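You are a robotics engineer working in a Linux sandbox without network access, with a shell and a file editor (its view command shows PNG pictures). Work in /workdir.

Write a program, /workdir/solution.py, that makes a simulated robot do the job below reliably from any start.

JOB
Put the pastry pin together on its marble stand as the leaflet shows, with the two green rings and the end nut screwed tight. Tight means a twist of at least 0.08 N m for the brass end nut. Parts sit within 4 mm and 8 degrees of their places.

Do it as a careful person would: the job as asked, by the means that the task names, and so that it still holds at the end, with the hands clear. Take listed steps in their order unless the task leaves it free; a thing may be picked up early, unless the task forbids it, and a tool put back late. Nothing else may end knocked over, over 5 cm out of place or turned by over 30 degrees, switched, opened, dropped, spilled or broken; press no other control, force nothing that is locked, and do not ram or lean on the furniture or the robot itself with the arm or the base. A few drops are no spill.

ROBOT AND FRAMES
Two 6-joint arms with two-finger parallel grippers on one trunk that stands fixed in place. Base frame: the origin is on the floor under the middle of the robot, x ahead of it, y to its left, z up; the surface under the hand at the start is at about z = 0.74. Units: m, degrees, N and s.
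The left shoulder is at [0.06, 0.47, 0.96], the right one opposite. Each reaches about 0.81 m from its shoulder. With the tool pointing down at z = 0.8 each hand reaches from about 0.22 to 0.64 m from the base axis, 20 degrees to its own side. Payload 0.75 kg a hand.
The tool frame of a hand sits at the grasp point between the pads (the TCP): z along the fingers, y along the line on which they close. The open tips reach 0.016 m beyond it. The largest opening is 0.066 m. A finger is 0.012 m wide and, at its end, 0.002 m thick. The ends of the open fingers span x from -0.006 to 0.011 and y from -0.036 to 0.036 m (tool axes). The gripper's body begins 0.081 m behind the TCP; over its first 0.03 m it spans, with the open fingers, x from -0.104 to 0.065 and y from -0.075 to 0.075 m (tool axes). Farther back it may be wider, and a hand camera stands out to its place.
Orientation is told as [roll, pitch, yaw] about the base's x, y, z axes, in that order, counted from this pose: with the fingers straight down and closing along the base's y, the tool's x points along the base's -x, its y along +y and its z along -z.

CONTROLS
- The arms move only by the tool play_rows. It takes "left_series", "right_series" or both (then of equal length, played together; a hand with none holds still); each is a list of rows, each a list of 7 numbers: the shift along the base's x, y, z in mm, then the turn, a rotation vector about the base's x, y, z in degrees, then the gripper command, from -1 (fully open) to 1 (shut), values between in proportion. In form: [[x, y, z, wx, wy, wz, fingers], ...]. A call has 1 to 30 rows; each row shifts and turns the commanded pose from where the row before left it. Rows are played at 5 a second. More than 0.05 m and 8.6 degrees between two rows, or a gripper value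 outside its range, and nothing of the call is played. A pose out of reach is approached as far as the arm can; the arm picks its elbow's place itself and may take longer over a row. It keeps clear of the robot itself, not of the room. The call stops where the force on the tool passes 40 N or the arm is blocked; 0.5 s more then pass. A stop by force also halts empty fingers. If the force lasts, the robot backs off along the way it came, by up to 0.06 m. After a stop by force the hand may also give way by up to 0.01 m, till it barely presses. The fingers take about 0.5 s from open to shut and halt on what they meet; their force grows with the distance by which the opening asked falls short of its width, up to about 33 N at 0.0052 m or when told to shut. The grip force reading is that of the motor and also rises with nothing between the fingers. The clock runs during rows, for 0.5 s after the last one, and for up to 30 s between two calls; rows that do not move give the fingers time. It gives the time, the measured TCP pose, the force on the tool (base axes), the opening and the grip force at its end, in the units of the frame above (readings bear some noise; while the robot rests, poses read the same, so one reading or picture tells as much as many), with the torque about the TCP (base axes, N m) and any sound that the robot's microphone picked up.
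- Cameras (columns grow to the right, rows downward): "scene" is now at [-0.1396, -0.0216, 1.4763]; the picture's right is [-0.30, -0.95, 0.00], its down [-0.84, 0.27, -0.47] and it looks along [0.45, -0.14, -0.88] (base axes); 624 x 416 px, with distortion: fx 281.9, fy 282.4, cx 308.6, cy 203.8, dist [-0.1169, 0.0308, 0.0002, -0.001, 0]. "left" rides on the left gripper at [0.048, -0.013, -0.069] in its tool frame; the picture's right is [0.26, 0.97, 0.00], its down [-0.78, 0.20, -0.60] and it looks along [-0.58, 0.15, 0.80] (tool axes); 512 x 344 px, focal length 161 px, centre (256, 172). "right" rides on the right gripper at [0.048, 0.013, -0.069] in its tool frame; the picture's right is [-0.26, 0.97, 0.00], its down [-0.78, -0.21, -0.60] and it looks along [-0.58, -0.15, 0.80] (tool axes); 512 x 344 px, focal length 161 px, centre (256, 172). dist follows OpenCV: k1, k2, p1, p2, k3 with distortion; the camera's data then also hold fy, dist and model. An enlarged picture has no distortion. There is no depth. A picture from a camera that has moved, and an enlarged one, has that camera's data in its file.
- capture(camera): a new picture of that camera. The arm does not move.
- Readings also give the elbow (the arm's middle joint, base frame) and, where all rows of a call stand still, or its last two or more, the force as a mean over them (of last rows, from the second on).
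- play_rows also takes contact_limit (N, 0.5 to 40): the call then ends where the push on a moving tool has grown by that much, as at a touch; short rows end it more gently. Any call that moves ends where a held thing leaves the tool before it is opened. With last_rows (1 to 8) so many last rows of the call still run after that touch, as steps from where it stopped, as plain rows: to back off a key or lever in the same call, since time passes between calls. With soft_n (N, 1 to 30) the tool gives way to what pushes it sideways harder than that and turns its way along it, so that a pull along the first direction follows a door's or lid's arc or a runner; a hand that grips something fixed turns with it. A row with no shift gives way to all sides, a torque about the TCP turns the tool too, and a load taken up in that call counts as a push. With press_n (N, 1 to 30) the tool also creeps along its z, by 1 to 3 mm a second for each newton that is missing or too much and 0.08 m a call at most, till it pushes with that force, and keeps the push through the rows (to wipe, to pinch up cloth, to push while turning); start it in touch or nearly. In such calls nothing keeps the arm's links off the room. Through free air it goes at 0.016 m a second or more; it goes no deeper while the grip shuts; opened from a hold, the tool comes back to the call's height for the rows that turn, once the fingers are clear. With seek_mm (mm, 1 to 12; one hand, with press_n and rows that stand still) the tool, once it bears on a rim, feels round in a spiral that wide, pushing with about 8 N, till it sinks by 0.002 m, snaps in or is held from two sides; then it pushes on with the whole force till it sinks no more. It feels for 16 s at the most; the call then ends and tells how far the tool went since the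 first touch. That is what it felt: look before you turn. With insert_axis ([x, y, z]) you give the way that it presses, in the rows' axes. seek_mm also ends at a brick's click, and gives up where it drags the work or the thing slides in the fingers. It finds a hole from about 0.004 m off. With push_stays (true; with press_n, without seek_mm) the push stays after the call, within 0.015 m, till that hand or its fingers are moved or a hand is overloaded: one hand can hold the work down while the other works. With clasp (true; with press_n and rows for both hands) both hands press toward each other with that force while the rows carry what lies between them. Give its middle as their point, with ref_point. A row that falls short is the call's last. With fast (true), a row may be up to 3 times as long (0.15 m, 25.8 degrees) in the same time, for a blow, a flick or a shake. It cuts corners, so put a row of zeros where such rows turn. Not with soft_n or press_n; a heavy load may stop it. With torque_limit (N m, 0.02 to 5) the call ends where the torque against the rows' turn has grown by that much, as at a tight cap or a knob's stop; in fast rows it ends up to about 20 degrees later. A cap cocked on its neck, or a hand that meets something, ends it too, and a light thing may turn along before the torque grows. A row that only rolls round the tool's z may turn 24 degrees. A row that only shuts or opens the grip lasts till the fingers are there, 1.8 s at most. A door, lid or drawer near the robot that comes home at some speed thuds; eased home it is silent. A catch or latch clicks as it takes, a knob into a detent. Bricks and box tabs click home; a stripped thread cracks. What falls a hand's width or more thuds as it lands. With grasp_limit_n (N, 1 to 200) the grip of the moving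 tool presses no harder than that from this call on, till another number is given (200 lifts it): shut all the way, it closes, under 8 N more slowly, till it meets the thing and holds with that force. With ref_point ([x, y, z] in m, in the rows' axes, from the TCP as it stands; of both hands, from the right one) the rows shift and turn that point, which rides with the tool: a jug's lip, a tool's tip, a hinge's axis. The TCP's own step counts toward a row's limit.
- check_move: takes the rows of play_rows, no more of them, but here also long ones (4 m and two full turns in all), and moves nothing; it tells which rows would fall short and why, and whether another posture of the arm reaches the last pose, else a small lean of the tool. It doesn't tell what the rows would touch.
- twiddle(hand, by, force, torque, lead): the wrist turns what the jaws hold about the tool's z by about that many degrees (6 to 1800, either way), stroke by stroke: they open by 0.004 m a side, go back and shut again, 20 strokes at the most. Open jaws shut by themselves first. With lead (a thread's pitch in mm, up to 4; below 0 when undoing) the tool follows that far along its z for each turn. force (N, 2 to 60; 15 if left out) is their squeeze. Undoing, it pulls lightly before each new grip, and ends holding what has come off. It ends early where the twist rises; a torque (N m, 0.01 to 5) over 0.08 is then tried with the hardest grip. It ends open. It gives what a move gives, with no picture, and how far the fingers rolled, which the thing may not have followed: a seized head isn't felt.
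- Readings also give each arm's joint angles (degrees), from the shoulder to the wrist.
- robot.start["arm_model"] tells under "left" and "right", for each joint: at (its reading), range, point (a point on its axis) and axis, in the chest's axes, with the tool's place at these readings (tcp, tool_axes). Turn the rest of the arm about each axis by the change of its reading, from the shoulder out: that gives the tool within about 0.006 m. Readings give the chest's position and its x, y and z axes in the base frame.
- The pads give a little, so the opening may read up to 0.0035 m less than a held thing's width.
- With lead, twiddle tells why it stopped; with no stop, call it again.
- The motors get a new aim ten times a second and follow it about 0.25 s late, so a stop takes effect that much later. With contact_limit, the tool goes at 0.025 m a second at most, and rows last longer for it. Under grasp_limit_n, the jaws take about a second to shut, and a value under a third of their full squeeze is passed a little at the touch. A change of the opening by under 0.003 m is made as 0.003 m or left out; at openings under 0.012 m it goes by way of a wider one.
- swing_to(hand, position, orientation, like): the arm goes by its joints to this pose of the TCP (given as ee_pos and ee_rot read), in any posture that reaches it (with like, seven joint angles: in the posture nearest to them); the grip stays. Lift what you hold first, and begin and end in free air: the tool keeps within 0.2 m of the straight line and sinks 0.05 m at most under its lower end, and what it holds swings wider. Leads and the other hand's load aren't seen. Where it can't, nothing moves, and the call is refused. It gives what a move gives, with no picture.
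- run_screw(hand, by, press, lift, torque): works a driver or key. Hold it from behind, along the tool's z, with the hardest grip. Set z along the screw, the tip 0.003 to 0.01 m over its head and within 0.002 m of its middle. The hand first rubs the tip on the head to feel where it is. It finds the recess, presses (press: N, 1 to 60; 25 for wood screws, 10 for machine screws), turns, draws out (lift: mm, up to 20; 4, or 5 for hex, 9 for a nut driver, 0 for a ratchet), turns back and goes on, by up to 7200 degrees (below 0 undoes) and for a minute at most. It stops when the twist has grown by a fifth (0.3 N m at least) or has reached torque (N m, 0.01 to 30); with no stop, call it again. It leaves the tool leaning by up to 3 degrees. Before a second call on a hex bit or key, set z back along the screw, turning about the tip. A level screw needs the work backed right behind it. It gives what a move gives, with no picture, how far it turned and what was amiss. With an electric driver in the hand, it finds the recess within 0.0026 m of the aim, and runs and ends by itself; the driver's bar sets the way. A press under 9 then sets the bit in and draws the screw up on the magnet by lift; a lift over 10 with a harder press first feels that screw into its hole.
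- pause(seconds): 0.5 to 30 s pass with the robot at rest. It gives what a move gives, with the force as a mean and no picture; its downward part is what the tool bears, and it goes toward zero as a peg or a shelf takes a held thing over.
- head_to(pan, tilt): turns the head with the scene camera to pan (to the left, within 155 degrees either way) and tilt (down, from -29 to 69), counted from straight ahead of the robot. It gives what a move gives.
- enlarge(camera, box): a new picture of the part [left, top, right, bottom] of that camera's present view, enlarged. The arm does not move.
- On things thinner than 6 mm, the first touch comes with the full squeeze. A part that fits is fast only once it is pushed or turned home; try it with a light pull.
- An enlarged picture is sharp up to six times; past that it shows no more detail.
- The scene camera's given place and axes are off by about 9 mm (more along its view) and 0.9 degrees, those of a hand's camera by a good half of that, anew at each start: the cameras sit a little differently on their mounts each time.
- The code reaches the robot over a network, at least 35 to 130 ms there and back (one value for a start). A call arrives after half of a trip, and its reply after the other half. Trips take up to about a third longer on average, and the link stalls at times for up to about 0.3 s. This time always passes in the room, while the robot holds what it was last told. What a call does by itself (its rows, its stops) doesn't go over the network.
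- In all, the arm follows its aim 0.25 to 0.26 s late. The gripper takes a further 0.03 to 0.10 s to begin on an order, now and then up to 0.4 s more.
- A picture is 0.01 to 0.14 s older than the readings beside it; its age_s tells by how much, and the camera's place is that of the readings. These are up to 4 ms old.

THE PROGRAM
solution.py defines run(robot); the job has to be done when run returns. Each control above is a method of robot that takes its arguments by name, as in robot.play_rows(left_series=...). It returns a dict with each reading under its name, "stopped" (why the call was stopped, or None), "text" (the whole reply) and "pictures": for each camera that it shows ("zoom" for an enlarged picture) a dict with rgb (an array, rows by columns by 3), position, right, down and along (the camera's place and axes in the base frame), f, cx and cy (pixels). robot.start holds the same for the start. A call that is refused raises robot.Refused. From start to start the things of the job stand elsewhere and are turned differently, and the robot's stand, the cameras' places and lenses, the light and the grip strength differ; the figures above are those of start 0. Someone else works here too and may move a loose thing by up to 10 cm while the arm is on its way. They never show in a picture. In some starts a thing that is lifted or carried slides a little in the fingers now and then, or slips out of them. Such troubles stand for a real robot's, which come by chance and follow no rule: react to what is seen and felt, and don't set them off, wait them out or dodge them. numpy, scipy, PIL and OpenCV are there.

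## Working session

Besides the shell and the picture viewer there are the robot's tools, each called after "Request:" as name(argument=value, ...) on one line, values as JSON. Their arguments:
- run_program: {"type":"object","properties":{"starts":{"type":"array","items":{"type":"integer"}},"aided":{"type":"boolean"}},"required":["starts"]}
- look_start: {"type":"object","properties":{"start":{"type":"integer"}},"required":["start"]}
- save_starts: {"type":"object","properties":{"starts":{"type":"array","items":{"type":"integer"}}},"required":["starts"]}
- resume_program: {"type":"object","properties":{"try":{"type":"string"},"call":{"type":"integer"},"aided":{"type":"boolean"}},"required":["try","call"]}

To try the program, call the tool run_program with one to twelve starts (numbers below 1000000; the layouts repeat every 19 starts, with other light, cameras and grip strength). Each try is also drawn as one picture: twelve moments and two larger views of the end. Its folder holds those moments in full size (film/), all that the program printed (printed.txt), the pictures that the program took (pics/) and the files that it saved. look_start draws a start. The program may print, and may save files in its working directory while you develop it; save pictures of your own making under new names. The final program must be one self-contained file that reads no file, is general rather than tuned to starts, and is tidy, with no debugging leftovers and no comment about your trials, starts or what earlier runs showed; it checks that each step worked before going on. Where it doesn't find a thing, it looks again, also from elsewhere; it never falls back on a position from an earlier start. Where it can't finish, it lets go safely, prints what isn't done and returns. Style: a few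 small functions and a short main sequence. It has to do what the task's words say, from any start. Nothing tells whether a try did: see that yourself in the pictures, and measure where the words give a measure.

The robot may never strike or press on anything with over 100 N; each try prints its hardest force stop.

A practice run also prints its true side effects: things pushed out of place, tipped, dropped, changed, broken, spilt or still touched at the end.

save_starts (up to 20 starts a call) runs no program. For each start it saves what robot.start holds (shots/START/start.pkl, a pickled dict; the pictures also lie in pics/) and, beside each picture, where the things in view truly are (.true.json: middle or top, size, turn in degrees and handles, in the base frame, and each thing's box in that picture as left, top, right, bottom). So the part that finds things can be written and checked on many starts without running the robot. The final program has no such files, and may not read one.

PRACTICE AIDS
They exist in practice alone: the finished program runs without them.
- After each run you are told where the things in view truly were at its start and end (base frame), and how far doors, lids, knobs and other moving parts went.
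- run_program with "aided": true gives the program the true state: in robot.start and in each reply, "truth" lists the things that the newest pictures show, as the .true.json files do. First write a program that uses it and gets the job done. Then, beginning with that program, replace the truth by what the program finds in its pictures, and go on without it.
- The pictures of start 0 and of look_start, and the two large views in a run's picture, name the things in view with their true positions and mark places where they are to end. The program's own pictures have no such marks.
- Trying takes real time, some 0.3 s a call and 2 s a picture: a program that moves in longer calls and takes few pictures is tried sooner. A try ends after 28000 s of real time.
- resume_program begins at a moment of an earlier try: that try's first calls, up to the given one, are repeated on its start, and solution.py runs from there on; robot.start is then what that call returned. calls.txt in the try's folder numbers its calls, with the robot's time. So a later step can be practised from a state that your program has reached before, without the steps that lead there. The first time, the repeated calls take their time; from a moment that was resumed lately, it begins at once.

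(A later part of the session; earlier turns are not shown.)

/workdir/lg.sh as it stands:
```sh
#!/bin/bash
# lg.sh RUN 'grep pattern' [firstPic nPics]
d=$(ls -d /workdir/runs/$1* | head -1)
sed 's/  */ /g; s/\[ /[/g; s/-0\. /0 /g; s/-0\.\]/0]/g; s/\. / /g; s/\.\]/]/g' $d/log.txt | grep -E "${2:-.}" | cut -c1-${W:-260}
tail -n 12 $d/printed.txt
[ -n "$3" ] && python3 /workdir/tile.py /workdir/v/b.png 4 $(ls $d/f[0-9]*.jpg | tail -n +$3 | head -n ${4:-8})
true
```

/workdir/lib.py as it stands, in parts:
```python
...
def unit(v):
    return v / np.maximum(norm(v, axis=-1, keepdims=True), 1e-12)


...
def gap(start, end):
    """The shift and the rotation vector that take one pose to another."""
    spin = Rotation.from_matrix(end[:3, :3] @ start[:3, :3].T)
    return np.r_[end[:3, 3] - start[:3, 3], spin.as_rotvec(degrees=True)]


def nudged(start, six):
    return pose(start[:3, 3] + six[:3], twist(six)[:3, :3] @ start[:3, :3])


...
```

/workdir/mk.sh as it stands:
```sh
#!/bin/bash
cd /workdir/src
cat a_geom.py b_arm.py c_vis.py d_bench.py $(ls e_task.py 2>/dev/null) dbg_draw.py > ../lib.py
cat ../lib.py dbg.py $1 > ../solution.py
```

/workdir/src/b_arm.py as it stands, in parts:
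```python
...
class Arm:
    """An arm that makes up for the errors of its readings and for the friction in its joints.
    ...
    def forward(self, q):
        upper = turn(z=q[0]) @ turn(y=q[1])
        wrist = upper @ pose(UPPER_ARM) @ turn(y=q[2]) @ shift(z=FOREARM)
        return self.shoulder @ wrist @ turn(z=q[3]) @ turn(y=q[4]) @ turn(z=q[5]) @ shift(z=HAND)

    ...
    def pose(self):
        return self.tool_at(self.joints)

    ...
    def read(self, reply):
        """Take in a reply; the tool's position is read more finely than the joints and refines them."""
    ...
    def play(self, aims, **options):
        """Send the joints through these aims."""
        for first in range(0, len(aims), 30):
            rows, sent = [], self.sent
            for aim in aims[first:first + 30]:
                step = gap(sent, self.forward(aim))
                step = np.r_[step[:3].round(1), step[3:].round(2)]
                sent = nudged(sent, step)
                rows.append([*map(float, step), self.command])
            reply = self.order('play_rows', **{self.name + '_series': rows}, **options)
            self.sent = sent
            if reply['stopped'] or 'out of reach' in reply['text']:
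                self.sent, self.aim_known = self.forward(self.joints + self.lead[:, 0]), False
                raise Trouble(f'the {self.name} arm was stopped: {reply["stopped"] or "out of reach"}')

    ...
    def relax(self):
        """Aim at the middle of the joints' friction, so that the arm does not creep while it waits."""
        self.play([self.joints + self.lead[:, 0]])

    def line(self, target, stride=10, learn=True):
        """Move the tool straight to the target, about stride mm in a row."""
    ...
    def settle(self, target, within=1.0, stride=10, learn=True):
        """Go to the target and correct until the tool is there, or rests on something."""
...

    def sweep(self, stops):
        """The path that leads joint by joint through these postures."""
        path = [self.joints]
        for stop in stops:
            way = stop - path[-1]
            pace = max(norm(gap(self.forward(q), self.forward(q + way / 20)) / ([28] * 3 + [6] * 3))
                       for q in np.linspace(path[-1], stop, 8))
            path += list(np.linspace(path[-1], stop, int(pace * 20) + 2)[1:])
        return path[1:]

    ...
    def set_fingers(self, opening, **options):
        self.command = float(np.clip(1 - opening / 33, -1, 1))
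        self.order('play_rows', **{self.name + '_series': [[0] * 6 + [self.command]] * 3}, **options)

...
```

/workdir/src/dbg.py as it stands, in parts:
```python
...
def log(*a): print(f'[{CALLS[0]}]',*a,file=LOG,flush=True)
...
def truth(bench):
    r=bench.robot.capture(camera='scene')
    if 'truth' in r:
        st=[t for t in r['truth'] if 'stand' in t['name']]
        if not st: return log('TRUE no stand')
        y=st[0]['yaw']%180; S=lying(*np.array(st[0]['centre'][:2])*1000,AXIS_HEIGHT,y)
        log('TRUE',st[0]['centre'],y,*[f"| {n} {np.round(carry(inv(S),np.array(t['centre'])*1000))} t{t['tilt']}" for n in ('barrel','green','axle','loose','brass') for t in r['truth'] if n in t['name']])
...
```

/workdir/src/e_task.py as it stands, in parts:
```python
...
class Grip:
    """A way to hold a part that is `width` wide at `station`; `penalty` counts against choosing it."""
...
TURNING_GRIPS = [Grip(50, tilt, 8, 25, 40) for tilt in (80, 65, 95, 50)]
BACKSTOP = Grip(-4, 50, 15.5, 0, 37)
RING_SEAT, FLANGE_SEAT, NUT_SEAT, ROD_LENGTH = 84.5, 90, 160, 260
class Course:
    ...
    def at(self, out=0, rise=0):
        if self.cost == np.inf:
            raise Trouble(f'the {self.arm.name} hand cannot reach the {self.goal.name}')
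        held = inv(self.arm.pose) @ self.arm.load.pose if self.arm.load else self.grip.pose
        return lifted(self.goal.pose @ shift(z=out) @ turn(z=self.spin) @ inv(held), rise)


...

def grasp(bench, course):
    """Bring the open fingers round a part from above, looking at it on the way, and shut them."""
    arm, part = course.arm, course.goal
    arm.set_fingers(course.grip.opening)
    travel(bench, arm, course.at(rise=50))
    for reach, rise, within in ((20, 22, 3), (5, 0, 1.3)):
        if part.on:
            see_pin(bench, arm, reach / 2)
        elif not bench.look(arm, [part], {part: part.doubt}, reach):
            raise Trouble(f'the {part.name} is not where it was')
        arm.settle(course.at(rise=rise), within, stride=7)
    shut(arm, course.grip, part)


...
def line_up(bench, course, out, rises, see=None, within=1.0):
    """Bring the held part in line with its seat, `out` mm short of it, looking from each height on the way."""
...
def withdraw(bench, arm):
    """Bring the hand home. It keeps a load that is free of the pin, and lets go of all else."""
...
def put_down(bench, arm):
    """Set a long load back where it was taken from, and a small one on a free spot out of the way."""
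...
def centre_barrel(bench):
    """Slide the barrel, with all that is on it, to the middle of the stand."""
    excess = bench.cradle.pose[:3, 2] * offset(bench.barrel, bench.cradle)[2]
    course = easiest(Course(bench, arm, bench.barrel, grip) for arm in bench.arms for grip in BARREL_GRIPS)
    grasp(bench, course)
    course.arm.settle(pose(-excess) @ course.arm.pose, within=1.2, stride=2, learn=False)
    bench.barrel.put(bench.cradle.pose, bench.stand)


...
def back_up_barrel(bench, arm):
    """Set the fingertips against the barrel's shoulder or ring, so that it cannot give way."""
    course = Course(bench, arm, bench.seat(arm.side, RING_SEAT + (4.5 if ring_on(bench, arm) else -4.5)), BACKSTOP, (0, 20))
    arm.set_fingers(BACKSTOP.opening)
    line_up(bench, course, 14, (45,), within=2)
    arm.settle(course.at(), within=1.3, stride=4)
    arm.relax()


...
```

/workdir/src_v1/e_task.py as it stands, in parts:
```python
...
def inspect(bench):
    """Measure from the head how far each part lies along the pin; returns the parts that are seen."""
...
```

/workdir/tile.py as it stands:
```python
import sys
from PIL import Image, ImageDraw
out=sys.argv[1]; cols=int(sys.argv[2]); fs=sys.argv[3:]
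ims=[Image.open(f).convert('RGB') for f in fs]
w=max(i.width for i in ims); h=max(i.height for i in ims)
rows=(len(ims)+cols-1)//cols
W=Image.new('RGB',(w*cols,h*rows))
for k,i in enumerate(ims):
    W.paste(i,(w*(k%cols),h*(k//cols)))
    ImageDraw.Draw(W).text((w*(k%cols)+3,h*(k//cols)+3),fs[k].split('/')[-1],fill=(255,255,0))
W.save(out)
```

```bash
cd /workdir; sed 's/  */ /g' runs/033_start13/log.txt | awk -F'[][]' '$2>=163 && $2<=206' | cut -c1-230; ls runs/033_start13/f*.jpg | tail -12
```

```text
[163] TRUE [0.567, -0.006, 0.762] 98.0 | barrel [-1. 0. -0.] t90 | green [-1. -1. 84.] t90 | green [ 110. -46. -198.] t0 | axle [167. -24. 13.] t90 | loose [103. -34. 338.] t96 | brass [170. -41. 262.] t0
[163] STEP fit the right ring real 281s
[164] COURSE right green ring cost 2.7 spin 350 pen 0
[167] f035 right 0.86 right[ 0.4 0.2 0.8 -0. 0. -0. ] n ring[-1. 1.2 -0.1 -0. 0. 0. ]
[168] settle right [ 1.5 -0.6 2.5]0.3
[169] f036 right 0.91 right[ 0. -0. -0.1 0. -0. 0. ] n ring[ 0.1 0.3 0. -0. 0. 0. ]
[171] settle right [-2.7 1.4 0. ]0.8 [-0.5 0.9 0.3]0.3
[172] fingers right 0 -> 54.9 25.9
[174] COURSE left pin cost 1.4 spin 280 pen 0
[176] f037 left 0.83 left[-0. 0.1 0. -0. 0. 0. ] stand[ 0. -0.1 0. -0. 0. -0.1] barrel[ 0.1 0.1 0.4 0.1 -0.1 -0. ] n ring[ 0.6 0.1 -0.7 -0. 0. 0. ]
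[179] settle left [-1. -1.7 2.8]0.5 [ 0.4 -0.1 4.7]0.2 [-1.1 0.8 -0.7]0.4
[184] settle left [-2. -3.7 1. ]0.3 [-2.1 -3.3 0.5]0.2 [-3.7 -1.2 -3.9]0.3 [0.8 0. 1.9]0.1 [-0.4 -0.2 0.5]0.2
[185] COURSE right pin cost 10.3 spin 280 pen 0
[187] f038 right 0.89 n ring[ 0.1 -0.3 -0.7 -0. 0.8 -0. ]
[187] f038 right 0.52 right[-0.7 0.8 -0. -0.1 0.1 -0.1] stand[ 0.8 -0.7 0. 0. -0. 0.5] barrel[-0.1 -0. -0.6 -0.1 -0.1 0. ] n ring[-0. -0.1 -0. -0. 0. 0. ]
[191] settle right [-5.7 8. -3.8]0.8 [-5.9 8.1 -2. ]1.3 [-6. 8. -2.2]1.1 [-6.1 7.8 -2.3]1.0
[192] f039 right 0.61 n ring[-1.4 -0.4 1.7 0. 13.1 -0. ]
[192] f039 right 0.37 right[-0.7 0.3 -0.5 0. -0.1 -0.1] stand[ 0.9 -0.8 0. 0. -0. 0.5] barrel[-0.3 0.3 -0.6 0.2 0.2 -0. ] n ring[0. 0. 0. 0. 0. 0.]
[192] TROUBLE the right hand does not see the stand @ see_pin < line_up < fit_ring < run < run < <module>
[204] f040 scene 0.83 stand[ 1.8 1.4 0. 0. -0. 1.1]
[204] f040 scene 0.88 axle[ 1.6 -0.4 0. 0. 0. 0. ]
[204] f040 scene 0.83 handle[ 0.8 0.2 1.1 0. -0. 0.1]
[204] f040 scene 0.85 nd nut[ 1.5 0.7 0. 0. 0. -0. ]
[205] f041 scene 0.8 stand[-0.2 0.4 0. 0. -0. 0.2]
[205] f041 scene 0.82 barrel[-0.3 -0.2 -7.8 -0.1 0.5 -0. ]
[205] f041 scene 0.89 n ring[-0.1 0.1 -0.1 0.1 -0.1 -0. ]
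[205] f041 scene 0.74 n ring[ 0.6 -0.6 -3.8 -0. 0.1 -0. ]
[205] HEAD | barrel [ -0.6 -1.2 -10. ] | green ring [-0.4 -1.5 74.5]
[206] TRUE [0.569, -0.005, 0.762] 99.0 | barrel [ 0. 0. -9.] t90 | green [ 1. -1. 76.] t90 | green [ 324. 216. -423.] t9 | axle [169. -24. 16.] t90 | loose [ 99. -34. 339.] t96 | brass [168. -41. 264.] t0
[206] STEP centre the barrel real 375s
runs/033_start13/f036.jpg
runs/033_start13/f037.jpg
runs/033_start13/f038.jpg
runs/033_start13/f039.jpg
runs/033_start13/f040.jpg
runs/033_start13/f041.jpg
runs/033_start13/f042.jpg
runs/033_start13/f043.jpg
runs/033_start13/f044.jpg
runs/033_start13/f045.jpg
runs/033_start13/f046.jpg
runs/033_start13/f047.jpg
```

```bash
cd /workdir; python3 tile.py v/b.png 2 runs/033_start13/f03[6789].jpg runs/033_start13/f040.jpg runs/033_start13/f041.jpg; ls runs/033_start13/film
```

```text
00_0s.png
01_30s.png
02_67s.png
03_99s.png
04_127s.png
05_155s.png
06_207s.png
07_244s.png
08_310s.png
09_380s.png
10_436s.png
11_490s.png
```

View /workdir/v/b.png

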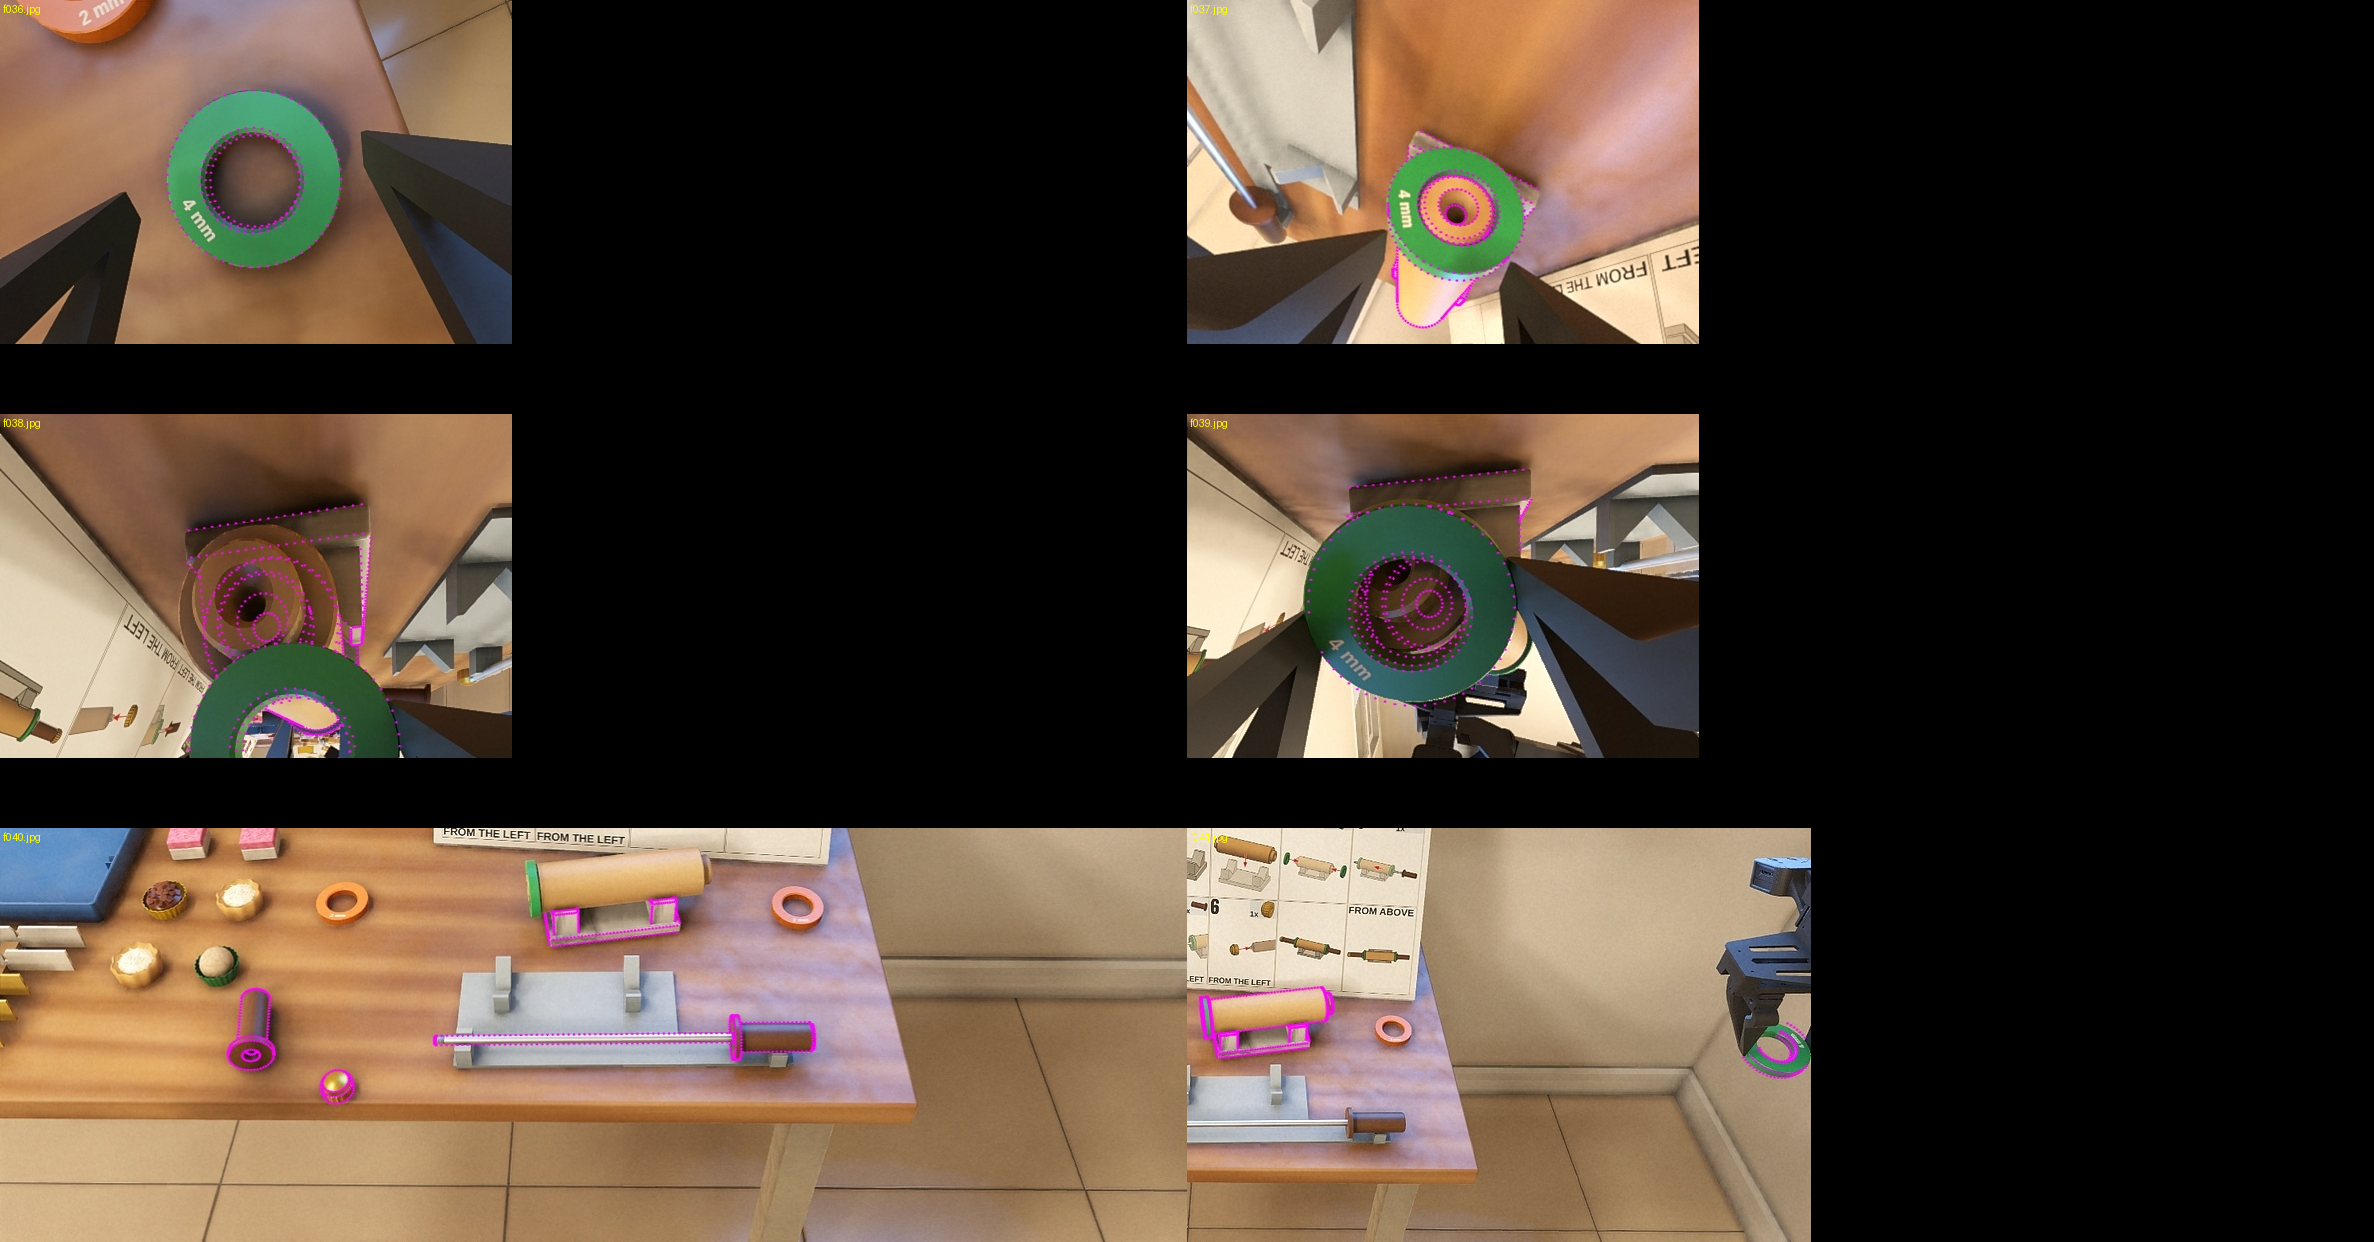

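```bash
cd /workdir; cp -r src src_v2; python3 - <<'E'
import re
def sub(f,a,b,n=1):
    s=open(f).read(); assert s.count(a)>=1,(f,a); open(f,'w').write(s.replace(a,b) if n==0 else s.replace(a,b,n))
e='src/e_task.py'
sub(e,'BACKSTOP = Grip(-4, 50','BACKSTOP = Grip(4.5, 50')
sub(e,'''def grasp(bench, course):
    """Bring the open fingers round a part from above, looking at it on the way, and shut them."""
    arm, part = course.arm, course.goal
    arm.set_fingers(course.grip.opening)
''','''def free_hand(bench, arm, opening):
    if arm.load:
        put_down(bench, arm)
        withdraw(bench, arm)
    arm.set_fingers(opening)


def grasp(bench, course):
    """Bring the open fingers round a part from above, looking at it on the way, and shut them."""
    arm, part = course.arm, course.goal
    free_hand(bench, arm, course.grip.opening)
''')
sub(e,'''    arm.set_fingers(BACKSTOP.opening)
    line_up(bench, course, 14, (45,), within=2)
    arm.settle(course.at(), within=1.3, stride=4)
    arm.relax()
''','''    free_hand(bench, arm, BACKSTOP.opening)
    line_up(bench, course, 12, (45,), within=2)
    arm.settle(course.at(), within=1.5, stride=3)
    arm.relax()
    bench.inspect()
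''')
sub(e,'''    course.arm.settle(pose(-excess) @ course.arm.pose, within=1.2, stride=2, learn=False)
''','''    course.arm.drag(-excess)
''')
b='src/b_arm.py'
sub(b,'''    def sweep(self, stops):''','''    def drag(self, way):
        """Shift the tool against friction: what it falls short by is added to the aim."""
        start, aim = self.pose, way
        for _ in range(4):
            self.line(pose(aim) @ start, stride=2, learn=False)
            short = (way - gap(start, self.pose)[:3]) @ unit(way)
            aim = aim + unit(way) * min(short, 3)
            if short < 0.8:
                break
        self.relax()

    def sweep(self, stops):''')
sub(b,'''                self.sent, self.aim_known = self.forward(self.joints + self.lead[:, 0]), False''','''                self.sent, self.aim_known = self.forward(self.joints), False''')
E
cat > src/x_e.py <<'E'
RESUME='033_start8/c186'
_l2=Arm.line; B=[]
_fa=fit_axle
def fit_axle(bench):
    B[:]=[bench]; _fa(bench); truth(bench); raise SystemExit
def line2(self,target,stride=10,learn=True):
    g=gap(self.pose,target)
    if B and self.load is B[0].axle and not learn and norm(g[:3])>100:
        s=self.pose; truth(B[0])
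        for k in range(1,9):
            _l2(self,nudged(s,g*k/8),stride,learn); log('part',k,gap(self.pose,nudged(s,g*k/8)).round(1),self.reply['right_ft_force']); truth(B[0])
    else:
        _l2(self,target,stride,learn)
        if B and self.name=='right' and B[0].axle.on is B[0].barrel: truth(B[0])
Arm.line=line2
E
./mk.sh x_e.py; grep -n "commanded pose" -r runs/0[0-3]*/raw.txt | sed 's/.*\(stopped in[^|]*\).*/\1/' | sort | uniq -c | head
```

```text
      1 stopped in row 6 (left hand): the held thing left the tool; the commanded pose is now the measured one
```

Request:
resume_program(try="033_start8", call=186, aided=true)

```text
start 8: the program ran to its end; ended at 1010 s after 328 calls; force stops 0; side effects: pin axle on the floor; pin axle is still touched; picture: runs/034_start8/film.png
truly, at the start (base frame, m): marble pin stand middle [0.458, -0.037, 0.762], turned -75.0 degrees; pin barrel middle [0.363, 0.006, 0.781], turned 178.0 degrees; green gauge ring middle [0.448, 0.096, 0.744], turned 131.0 degrees; green gauge ring middle [0.377, -0.261, 0.744], turned -125.0 degrees; handled axle middle [0.293, -0.04, 0.766], turned 83.0 degrees; loose pin handle middle [0.369, 0.222, 0.775], turned 52.0 degrees; brass end nut middle [0.295, 0.281, 0.749], turned -131.0 degrees; notched rest middle [0.331, -0.042, 0.754], turned -93.0 degrees; orange gauge ring middle [0.475, -0.245, 0.744], turned -90.0 degrees; pastry pin leaflet middle [0.648, -0.034, 0.873], turned -83.0 degrees; tamarind ball middle [0.39, 0.317, 0.755], turned -97.0 degrees; orange gauge ring middle [0.475, 0.215, 0.744], turned -90.0 degrees; coconut tart middle [0.475, 0.317, 0.751], turned -90.0 degrees; coconut tart middle [0.39, 0.393, 0.751], turned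 -97.0 degrees; coconut drop middle [0.475, 0.393, 0.754], turned -90.0 degrees; pink coconut square middle [0.56, 0.317, 0.754], turned -83.0 degrees
truly, at the end (base frame, m): marble pin stand middle [0.459, -0.037, 0.762], turned -75.0 degrees; pin barrel middle [0.457, -0.03, 0.79], turned 15.0 degrees; green gauge ring middle [0.317, 0.158, 0.744], turned -90.0 degrees; green gauge ring middle [0.5, -0.189, 0.744], turned 43.0 degrees; handled axle middle [0.29, 0.019, 0.077], turned 96.0 degrees; loose pin handle middle [0.317, 0.4, 0.775], turned 172.0 degrees; brass end nut middle [0.295, 0.281, 0.749], turned -131.0 degrees; short divider middle [0.302, 0.575, 0.759], turned -90.0 degrees; short divider middle [0.331, 0.575, 0.759], turned -90.0 degrees; short divider middle [0.36, 0.575, 0.759], turned -90.0 degrees; coconut tart middle [0.39, 0.393, 0.751], turned -97.0 degrees; long divider middle [0.389, 0.575, 0.759], turned -90.0 degrees; divider rack middle [0.36, 0.575, 0.747], turned -90.0 degrees; long divider middle [0.418, 0.575, 0.759], turned -90.0 degrees; tamarind ball middle [0.39, 0.317, 0.755], turned -97.0 degrees; coconut drop middle [0.475, 0.393, 0.754], turned -90.0 degrees
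While trying to fit the axle: the axle has not gone onto its seat.
While trying to fit the axle: the axle has not gone onto its seat.
While trying to fit the axle: the axle has not gone onto its seat.
While trying to fit the left ring: the ring is not seen in the other hand.
While trying to fit the left ring: the ring is not seen in the other hand.
While trying to fit the left ring: the left arm was stopped: stopped in row 7 (left hand): the arm was blocked (hand on the other arm); the commanded pose is now the measured one.
While trying to fit the left ring: the ring is not seen in the other hand.
While trying to fit the left ring: the left hand does not see the stand.
While trying to lay the barrel on the stand: the barrel is not where it was.
Not done: lay the barrel on the stand, and the steps after it.
```

```bash
cd /workdir; ./lg.sh 034_start8 'STEP|TROUBLE|COURSE|SEATED|STOP|SOUND|REFUS|TRUE|ADV|part|settle' | head -60
```

```text
[192] TRUE [0.459, -0.037, 0.762] 105.0 | barrel [1 0 -2] t90 | green [1 -1 83] t90 | green [0 -1 -87] t90 | axle [162 -24 39] t90 | loose [24 -15 459] t0 | brass [76 -41 350] t0
[192] STEP fit the axle real 305s
[193] COURSE left pin cost 1.3 spin 300 pen 0
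[196] settle left [0.1 -0.5 -0.1]0.4
[198] settle left [-0.7 -1.3 1.1]0.5 [-0.9 -0.5 0.4]0.1
[200] COURSE right pin cost 5.4 spin 260 pen 4.0
[201] COURSE right axle cost 5.8 spin 230 pen 4.0
[204] settle right [-0.6 1.2 0.8]0.4
[206] settle right [-0.5 0.5 -0.4]0.2
[215] settle right [1.5 -0.4 -0.4]0.2 [0.9 -1.1 1.7]0.1 [1.3 -1 1.2]0.1 [1.4 -1.1 1.1]0.2 [0.9 0.2 -0.7]0.3
[217] settle right [0 -0.7 -1.3]0.2
[219] settle right [-0.2 -0.2 -0.9]0.5
[221] TROUBLE the axle has not gone onto its seat @ check_seated < check_seated < insert_axle < fit_axle < fit_axle < run
[221] SEATED axle [-2 -1.5 259.8] 248
[235] TRUE [0.459, -0.037, 0.762] 105.0 | barrel [0 0 14] t90 | green [1 -1 98] t90 | green [0 -1 -71] t90 | axle [192 200 -400] t110 | loose [24 -15 459] t0 | brass [76 -41 350] t0
[235] STEP centre the barrel real 384s
[235] COURSE right table cost 16.5 spin 270 pen 4.0
[237] settle right [0.2 1.2 0.6]0.5
[244] COURSE right barrel cost 1.1 spin 60 pen 0
[248] settle right [1.2 1.4 1.9]0.3
[254] settle right [-0.8 -0.3 1.2]0.3 [0.7 0.1 1.7]0.6 [0.5 1.5 2.6]0.3 [0.2 1.4 2 ]0.3 [0 0.1 0.3]0.1
[268] TRUE [0.459, -0.037, 0.762] 105.0 | barrel [0 0 -1] t90 | green [0 -1 84] t90 | green [0 -1 -85] t90 | axle [162 -24 42] t90 | loose [24 -15 459] t0 | brass [76 -41 350] t0
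[268] STEP fit the axle real 432s
[269] COURSE left pin cost 1.3 spin 300 pen 0
[272] settle left [-0.1 -1 1.7]0.5
[274] settle left [-1.3 -0.8 2 ]0.2 [0 -0.7 1.2]0.4
[276] COURSE right pin cost 1.2 spin 280 pen 0.0
[277] COURSE right axle cost 10.5 spin 10 pen 0.0
[280] settle right [0.1 0.5 0.9]0.2
[283] settle right [-1.1 -0.9 -1.2]0.4 [-0.5 -1 0 ]0.1
[291] settle right [0.6 -1.3 1.6]0.4 [-0.6 -1.5 1 ]0.2 [0.8 -0.4 1.3]0.2 [0.4 0.2 0.7]0.2
[293] settle right [0.5 -0.9 0.2]0.4
[295] settle right [0.6 -0.7 1.2]0.2
[297] TROUBLE the axle has not gone onto its seat @ check_seated < check_seated < insert_axle < fit_axle < fit_axle < run
[297] SEATED axle [-2.9 -0.9 260.4] 248
[311] TRUE [0.459, -0.037, 0.762] 105.0 | barrel [1 0 17] t90 | green [1 -1 102] t90 | green [0 -1 -67] t90 | axle [189 227 -400] t90 | loose [24 -15 459] t0 | brass [76 -41 350] t0
[311] STEP centre the barrel real 515s
[311] COURSE right table cost 10.9 spin 10 pen 0.0
[313] settle right [0.7 1.3 -0.3]0.5
[320] COURSE right barrel cost 1.1 spin 60 pen 0
[324] settle right [-2 1.4 0.9]0.6
[329] settle right [-1.5 0.5 0.3]0.2 [-0.5 0.9 1.4]0.3 [1 0.8 2.1]0.4 [-0.4 0 0.4]0.1
[343] TRUE [0.459, -0.036, 0.762] 105.0 | barrel [0 0 -1] t90 | green [0 -1 84] t90 | green [0 -1 -86] t90 | axle [161 -24 41] t90 | loose [24 -15 458] t0 | brass [76 -41 349] t0
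[343] STEP fit the axle real 562s
[344] COURSE left pin cost 1.3 spin 300 pen 0
[347] settle left [0.6 -0.6 1.5]0.5
[349] settle left [-1.1 -0.4 1.3]0.3 [-0.3 0 1.3]0.1
[351] COURSE right pin cost 1.2 spin 280 pen 0.0
[352] COURSE right axle cost 1.3 spin 350 pen 0.0
[355] settle right [-0.8 -0.3 -0.1]0.3
[360] settle right [-0.2 1 1.9]0.2 [0 0.2 1.7]0.0 [-0.8 0.2 1.2]0.4 [0.4 0.3 0.6]0.2
[365] settle right [-0.4 0.2 0.7]0.3
[367] settle right [0.2 0 0.4]0.5
[370] settle right [0.1 0.3 1.5]0.1 [-1.1 -0.4 -0.9]0.2
[372] TROUBLE the axle has not gone onto its seat @ check_seated < check_seated < insert_axle < fit_axle < fit_axle < run
[372] SEATED axle [0.6 -1.3 261.8] 248
[386] TRUE [0.459, -0.037, 0.762] 105.0 | barrel [0 0 3] t90 | green [-19 -46 112] t180 | green [0 -46 -157] t180 | axle [187 228 -400] t89 | loose [24 -15 459] t0 | brass [76 -41 350] t0
[386] STEP fit the left ring real 642s
[392] TROUBLE the ring is not seen in the other hand @ hand_over < fit_ring < run < run < <module> < _run_code
[404] TRUE [0.459, -0.037, 0.762] 105.0 | barrel [0 0 3] t90 | green [-19 -46 112] t180 | green [0 -46 -157] t180 | axle [184 205 -403] t107 | loose [24 -15 459] t0 | brass [76 -41 350] t0
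```

View /workdir/runs/034_start8/film.png

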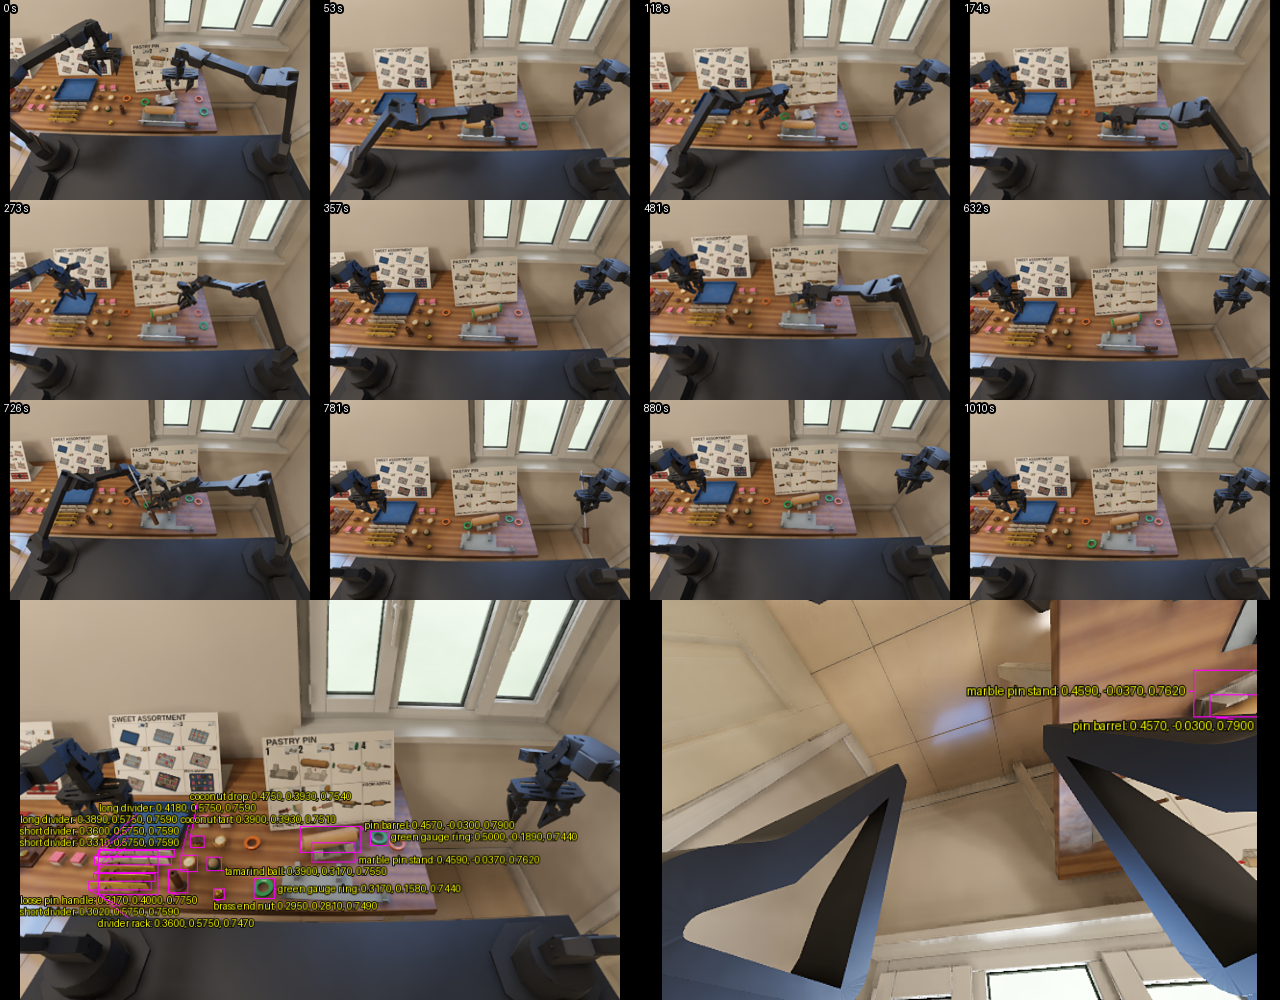

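```bash
cd /workdir; sed 's/  */ /g' runs/034_start8/log.txt | awk -F'[][]' '($2>=205 && $2<=222)||($2>=284 && $2<=298)' | grep -v "stand\[\|n ring" | cut -c1-200; grep -E "^(220|296|371) " -A1 runs/034_start8/raw.txt | grep -o "right_ft_force[^|]*\|left_ft_force[^|]*\|^[0-9]* play.*"
```

```text
[205] f006 right 0.87 right[ 0. -0. -0.1 -0. -0. 0. ] axle[-0.1 -0.1 0.1 0. -0. -0. ]
[206] settle right [-0.5 0.5 -0.4]0.2
[207] fingers right 0 -> 7.0 33.1
[210] f007 scene 0.8 barrel[ 0.1 0. 0.1 -0.1 0.1 0. ]
[210] f007 scene 0.89 axle[1.2 0.2 1.1 0. 0.2 0.1]
[215] settle right [ 1.5 -0.4 -0.4]0.2 [ 0.9 -1.1 1.7]0.1 [ 1.3 -1. 1.2]0.1 [ 1.4 -1.1 1.1]0.2 [ 0.9 0.2 -0.7]0.3
[216] f008 scene 0.76 barrel[ 0.1 0.1 0.3 -0. 0. 0. ]
[216] f008 scene 0.85 axle[-0.8 0.3 -0. 0.2 0.5 0.5]
[217] settle right [ 0. -0.7 -1.3]0.2
[218] f009 scene 0.79 barrel[ 0. 0. -0.1 -0.1 0.2 -0. ]
[218] f009 scene 0.87 axle[-0.1 0.1 -0.1 0. 0.1 0.1]
[219] settle right [-0.2 -0.2 -0.9]0.5
[221] f010 scene 0.78 barrel[ 0. -0. 2.8 -0.1 0.1 0. ]
[221] f010 scene 0.83 axle[ 0.3 -0.2 0.4 -0.2 -0.3 -0.4]
[221] TROUBLE the axle has not gone onto its seat @ check_seated < check_seated < insert_axle < fit_axle < fit_axle < run
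[221] SEATED axle [ -2. -1.5 259.8] 248
[284] fingers right 0 -> 4.9 33.0
[287] f021 scene 0.8 barrel[ 0.1 0.1 0.3 -0.1 0. 0. ]
[287] f021 scene 0.73 axle[ 1.9 0.3 -1.2 0. 0.3 0.4]
[291] settle right [ 0.6 -1.3 1.6]0.4 [-0.6 -1.5 1. ]0.2 [ 0.8 -0.4 1.3]0.2 [0.4 0.2 0.7]0.2
[292] f022 scene 0.81 barrel[-0. 0.1 -0.1 -0.1 0.2 -0. ]
[292] f022 scene 0.88 axle[-0.2 0.2 0.1 -0. 0.4 0.2]
[293] settle right [ 0.5 -0.9 0.2]0.4
[294] f023 scene 0.78 barrel[ 0.1 0.1 0.2 -0.1 0. 0. ]
[294] f023 scene 0.88 axle[ 0.4 0.1 0.3 -0. 0.1 -0. ]
[295] settle right [ 0.6 -0.7 1.2]0.2
[297] f024 scene 0.81 barrel[-0.2 0.1 3.5 0.1 0.4 -0. ]
[297] f024 scene 0.92 axle[-0.3 -0.1 0.3 0. -0.6 -0.1]
[297] TROUBLE the axle has not gone onto its seat @ check_seated < check_seated < insert_axle < fit_axle < fit_axle < run
[297] SEATED axle [ -2.9 -0.9 260.4] 248
220 play_rows {'right_series': (12, [[-0.5, 5.0, 10.1, 0.22, -1.05, 0.33, 1.0], [-0.9, 3.1, -0.0, -0.01, 0.04, -0.03, 1.0]])} 
left_ft_force: [0.3, 0.6, -0.3] 
right_ft_force: [10.3, -4.1, -6.8] 
296 play_rows {'right_series': (12, [[-2.2, 5.1, 8.3, 0.27, -0.71, 0.25, 1.0], [-0.8, 3.0, 0.1, 0.02, -0.01, 0.01, 1.0]])} 
left_ft_force: [-1.0, 2.3, 0.3] 
right_ft_force: [0.5, -6.5, -5.7] 
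371 play_rows {'right_series': (12, [[-5.3, -1.1, -9.5, -0.41, 1.28, -0.03, 1.0], [-0.9, 3.0, -0.1, 0.04, 0.01, 0.01, 1.0]])} 
left_ft_force: [-0.2, 1.7, 0.5] 
right_ft_force: [2.7, -3.6, -2.7] 
```

```bash
cd /workdir; grep -E "^(219|220|222|223|295|296|370|371) " -A1 runs/034_start8/raw.txt | grep -o "right_ee_pos[^|]*\|left_ee_pos[^|]*\|^[0-9]* " | paste - - -; sed 's/  */ /g' runs/034_start8/log.txt | grep -E "f01[012]|f024"|cut -c1-150; python3 tile.py v/b.png 2 runs/034_start8/f009.jpg runs/034_start8/f010.jpg runs/034_start8/f023.jpg runs/034_start8/f024.jpg
```

```text
219 	 	left_ee_pos: [0.4345, 0.0622, 0.7973] 
right_ee_pos: [0.5479, -0.3574, 0.793] 	220 	 
left_ee_pos: [0.4363, 0.0643, 0.7969] 	right_ee_pos: [0.5437, -0.3468, 0.7902] 	222 
 	left_ee_pos: [0.4362, 0.0645, 0.7967] 	right_ee_pos: [0.5436, -0.3466, 0.7905] 
223 	 	295 
 	left_ee_pos: [0.4334, 0.0625, 0.7965] 	right_ee_pos: [0.5437, -0.3504, 0.7909] 
296 	 	left_ee_pos: [0.436, 0.0662, 0.7957] 
right_ee_pos: [0.5414, -0.3401, 0.7917] 	370 	 
left_ee_pos: [0.4342, 0.063, 0.7972] 	right_ee_pos: [0.5437, -0.3664, 0.8] 	371 
 	left_ee_pos: [0.4371, 0.0655, 0.7973] 	right_ee_pos: [0.538, -0.3476, 0.7984] 
[221] f010 scene 0.82 stand[-0. 0.2 0. -0. 0. -0. ]
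[221] f010 scene 0.78 barrel[ 0. -0. 2.8 -0.1 0.1 0. ]
[221] f010 scene 0.82 n ring[-0.1 0. 0.1 0.1 -0.1 0. ]
[221] f010 scene 0.97 n ring[-0. -0.1 -0.1 0. -0.1 0. ]
[221] f010 scene 0.83 axle[ 0.3 -0.2 0.4 -0.2 -0.3 -0.4]
[233] f011 scene 0.8 stand[-0.4 -0.3 0. 0. -0. 0.2]
[233] f011 scene 0.8 handle[-0.5 -0.9 -0. -0. -0. 0. ]
[233] f011 scene 0.89 nd nut[-0.4 -0.8 0. -0. 0. 0. ]
[234] f012 scene 0.8 stand[-0.2 -0.1 0. -0. 0. -0.2]
[234] f012 scene 0.95 barrel[-0.2 -0.4 11.9 -0.1 0.1 0. ]
[234] f012 scene 0.74 n ring[-0.2 0.2 -0.2 -0. 0. -0. ]
[234] f012 scene 0.78 n ring[-0.2 0.1 0.2 -0. -0.1 -0. ]
[234] f012 scene 0.83 axle[-0.3 -0.2 -2.2 0.2 0.1 0.5]
[297] f024 scene 0.82 stand[ 0. 0.1 0. 0. -0. 0. ]
[297] f024 scene 0.81 barrel[-0.2 0.1 3.5 0.1 0.4 -0. ]
[297] f024 scene 0.8 n ring[-0.1 0. 0.1 0. 0. 0. ]
[297] f024 scene 0.96 n ring[ 0. -0.1 0.1 0. -0.1 -0. ]
[297] f024 scene 0.92 axle[-0.3 -0.1 0.3 0. -0.6 -0.1]
```

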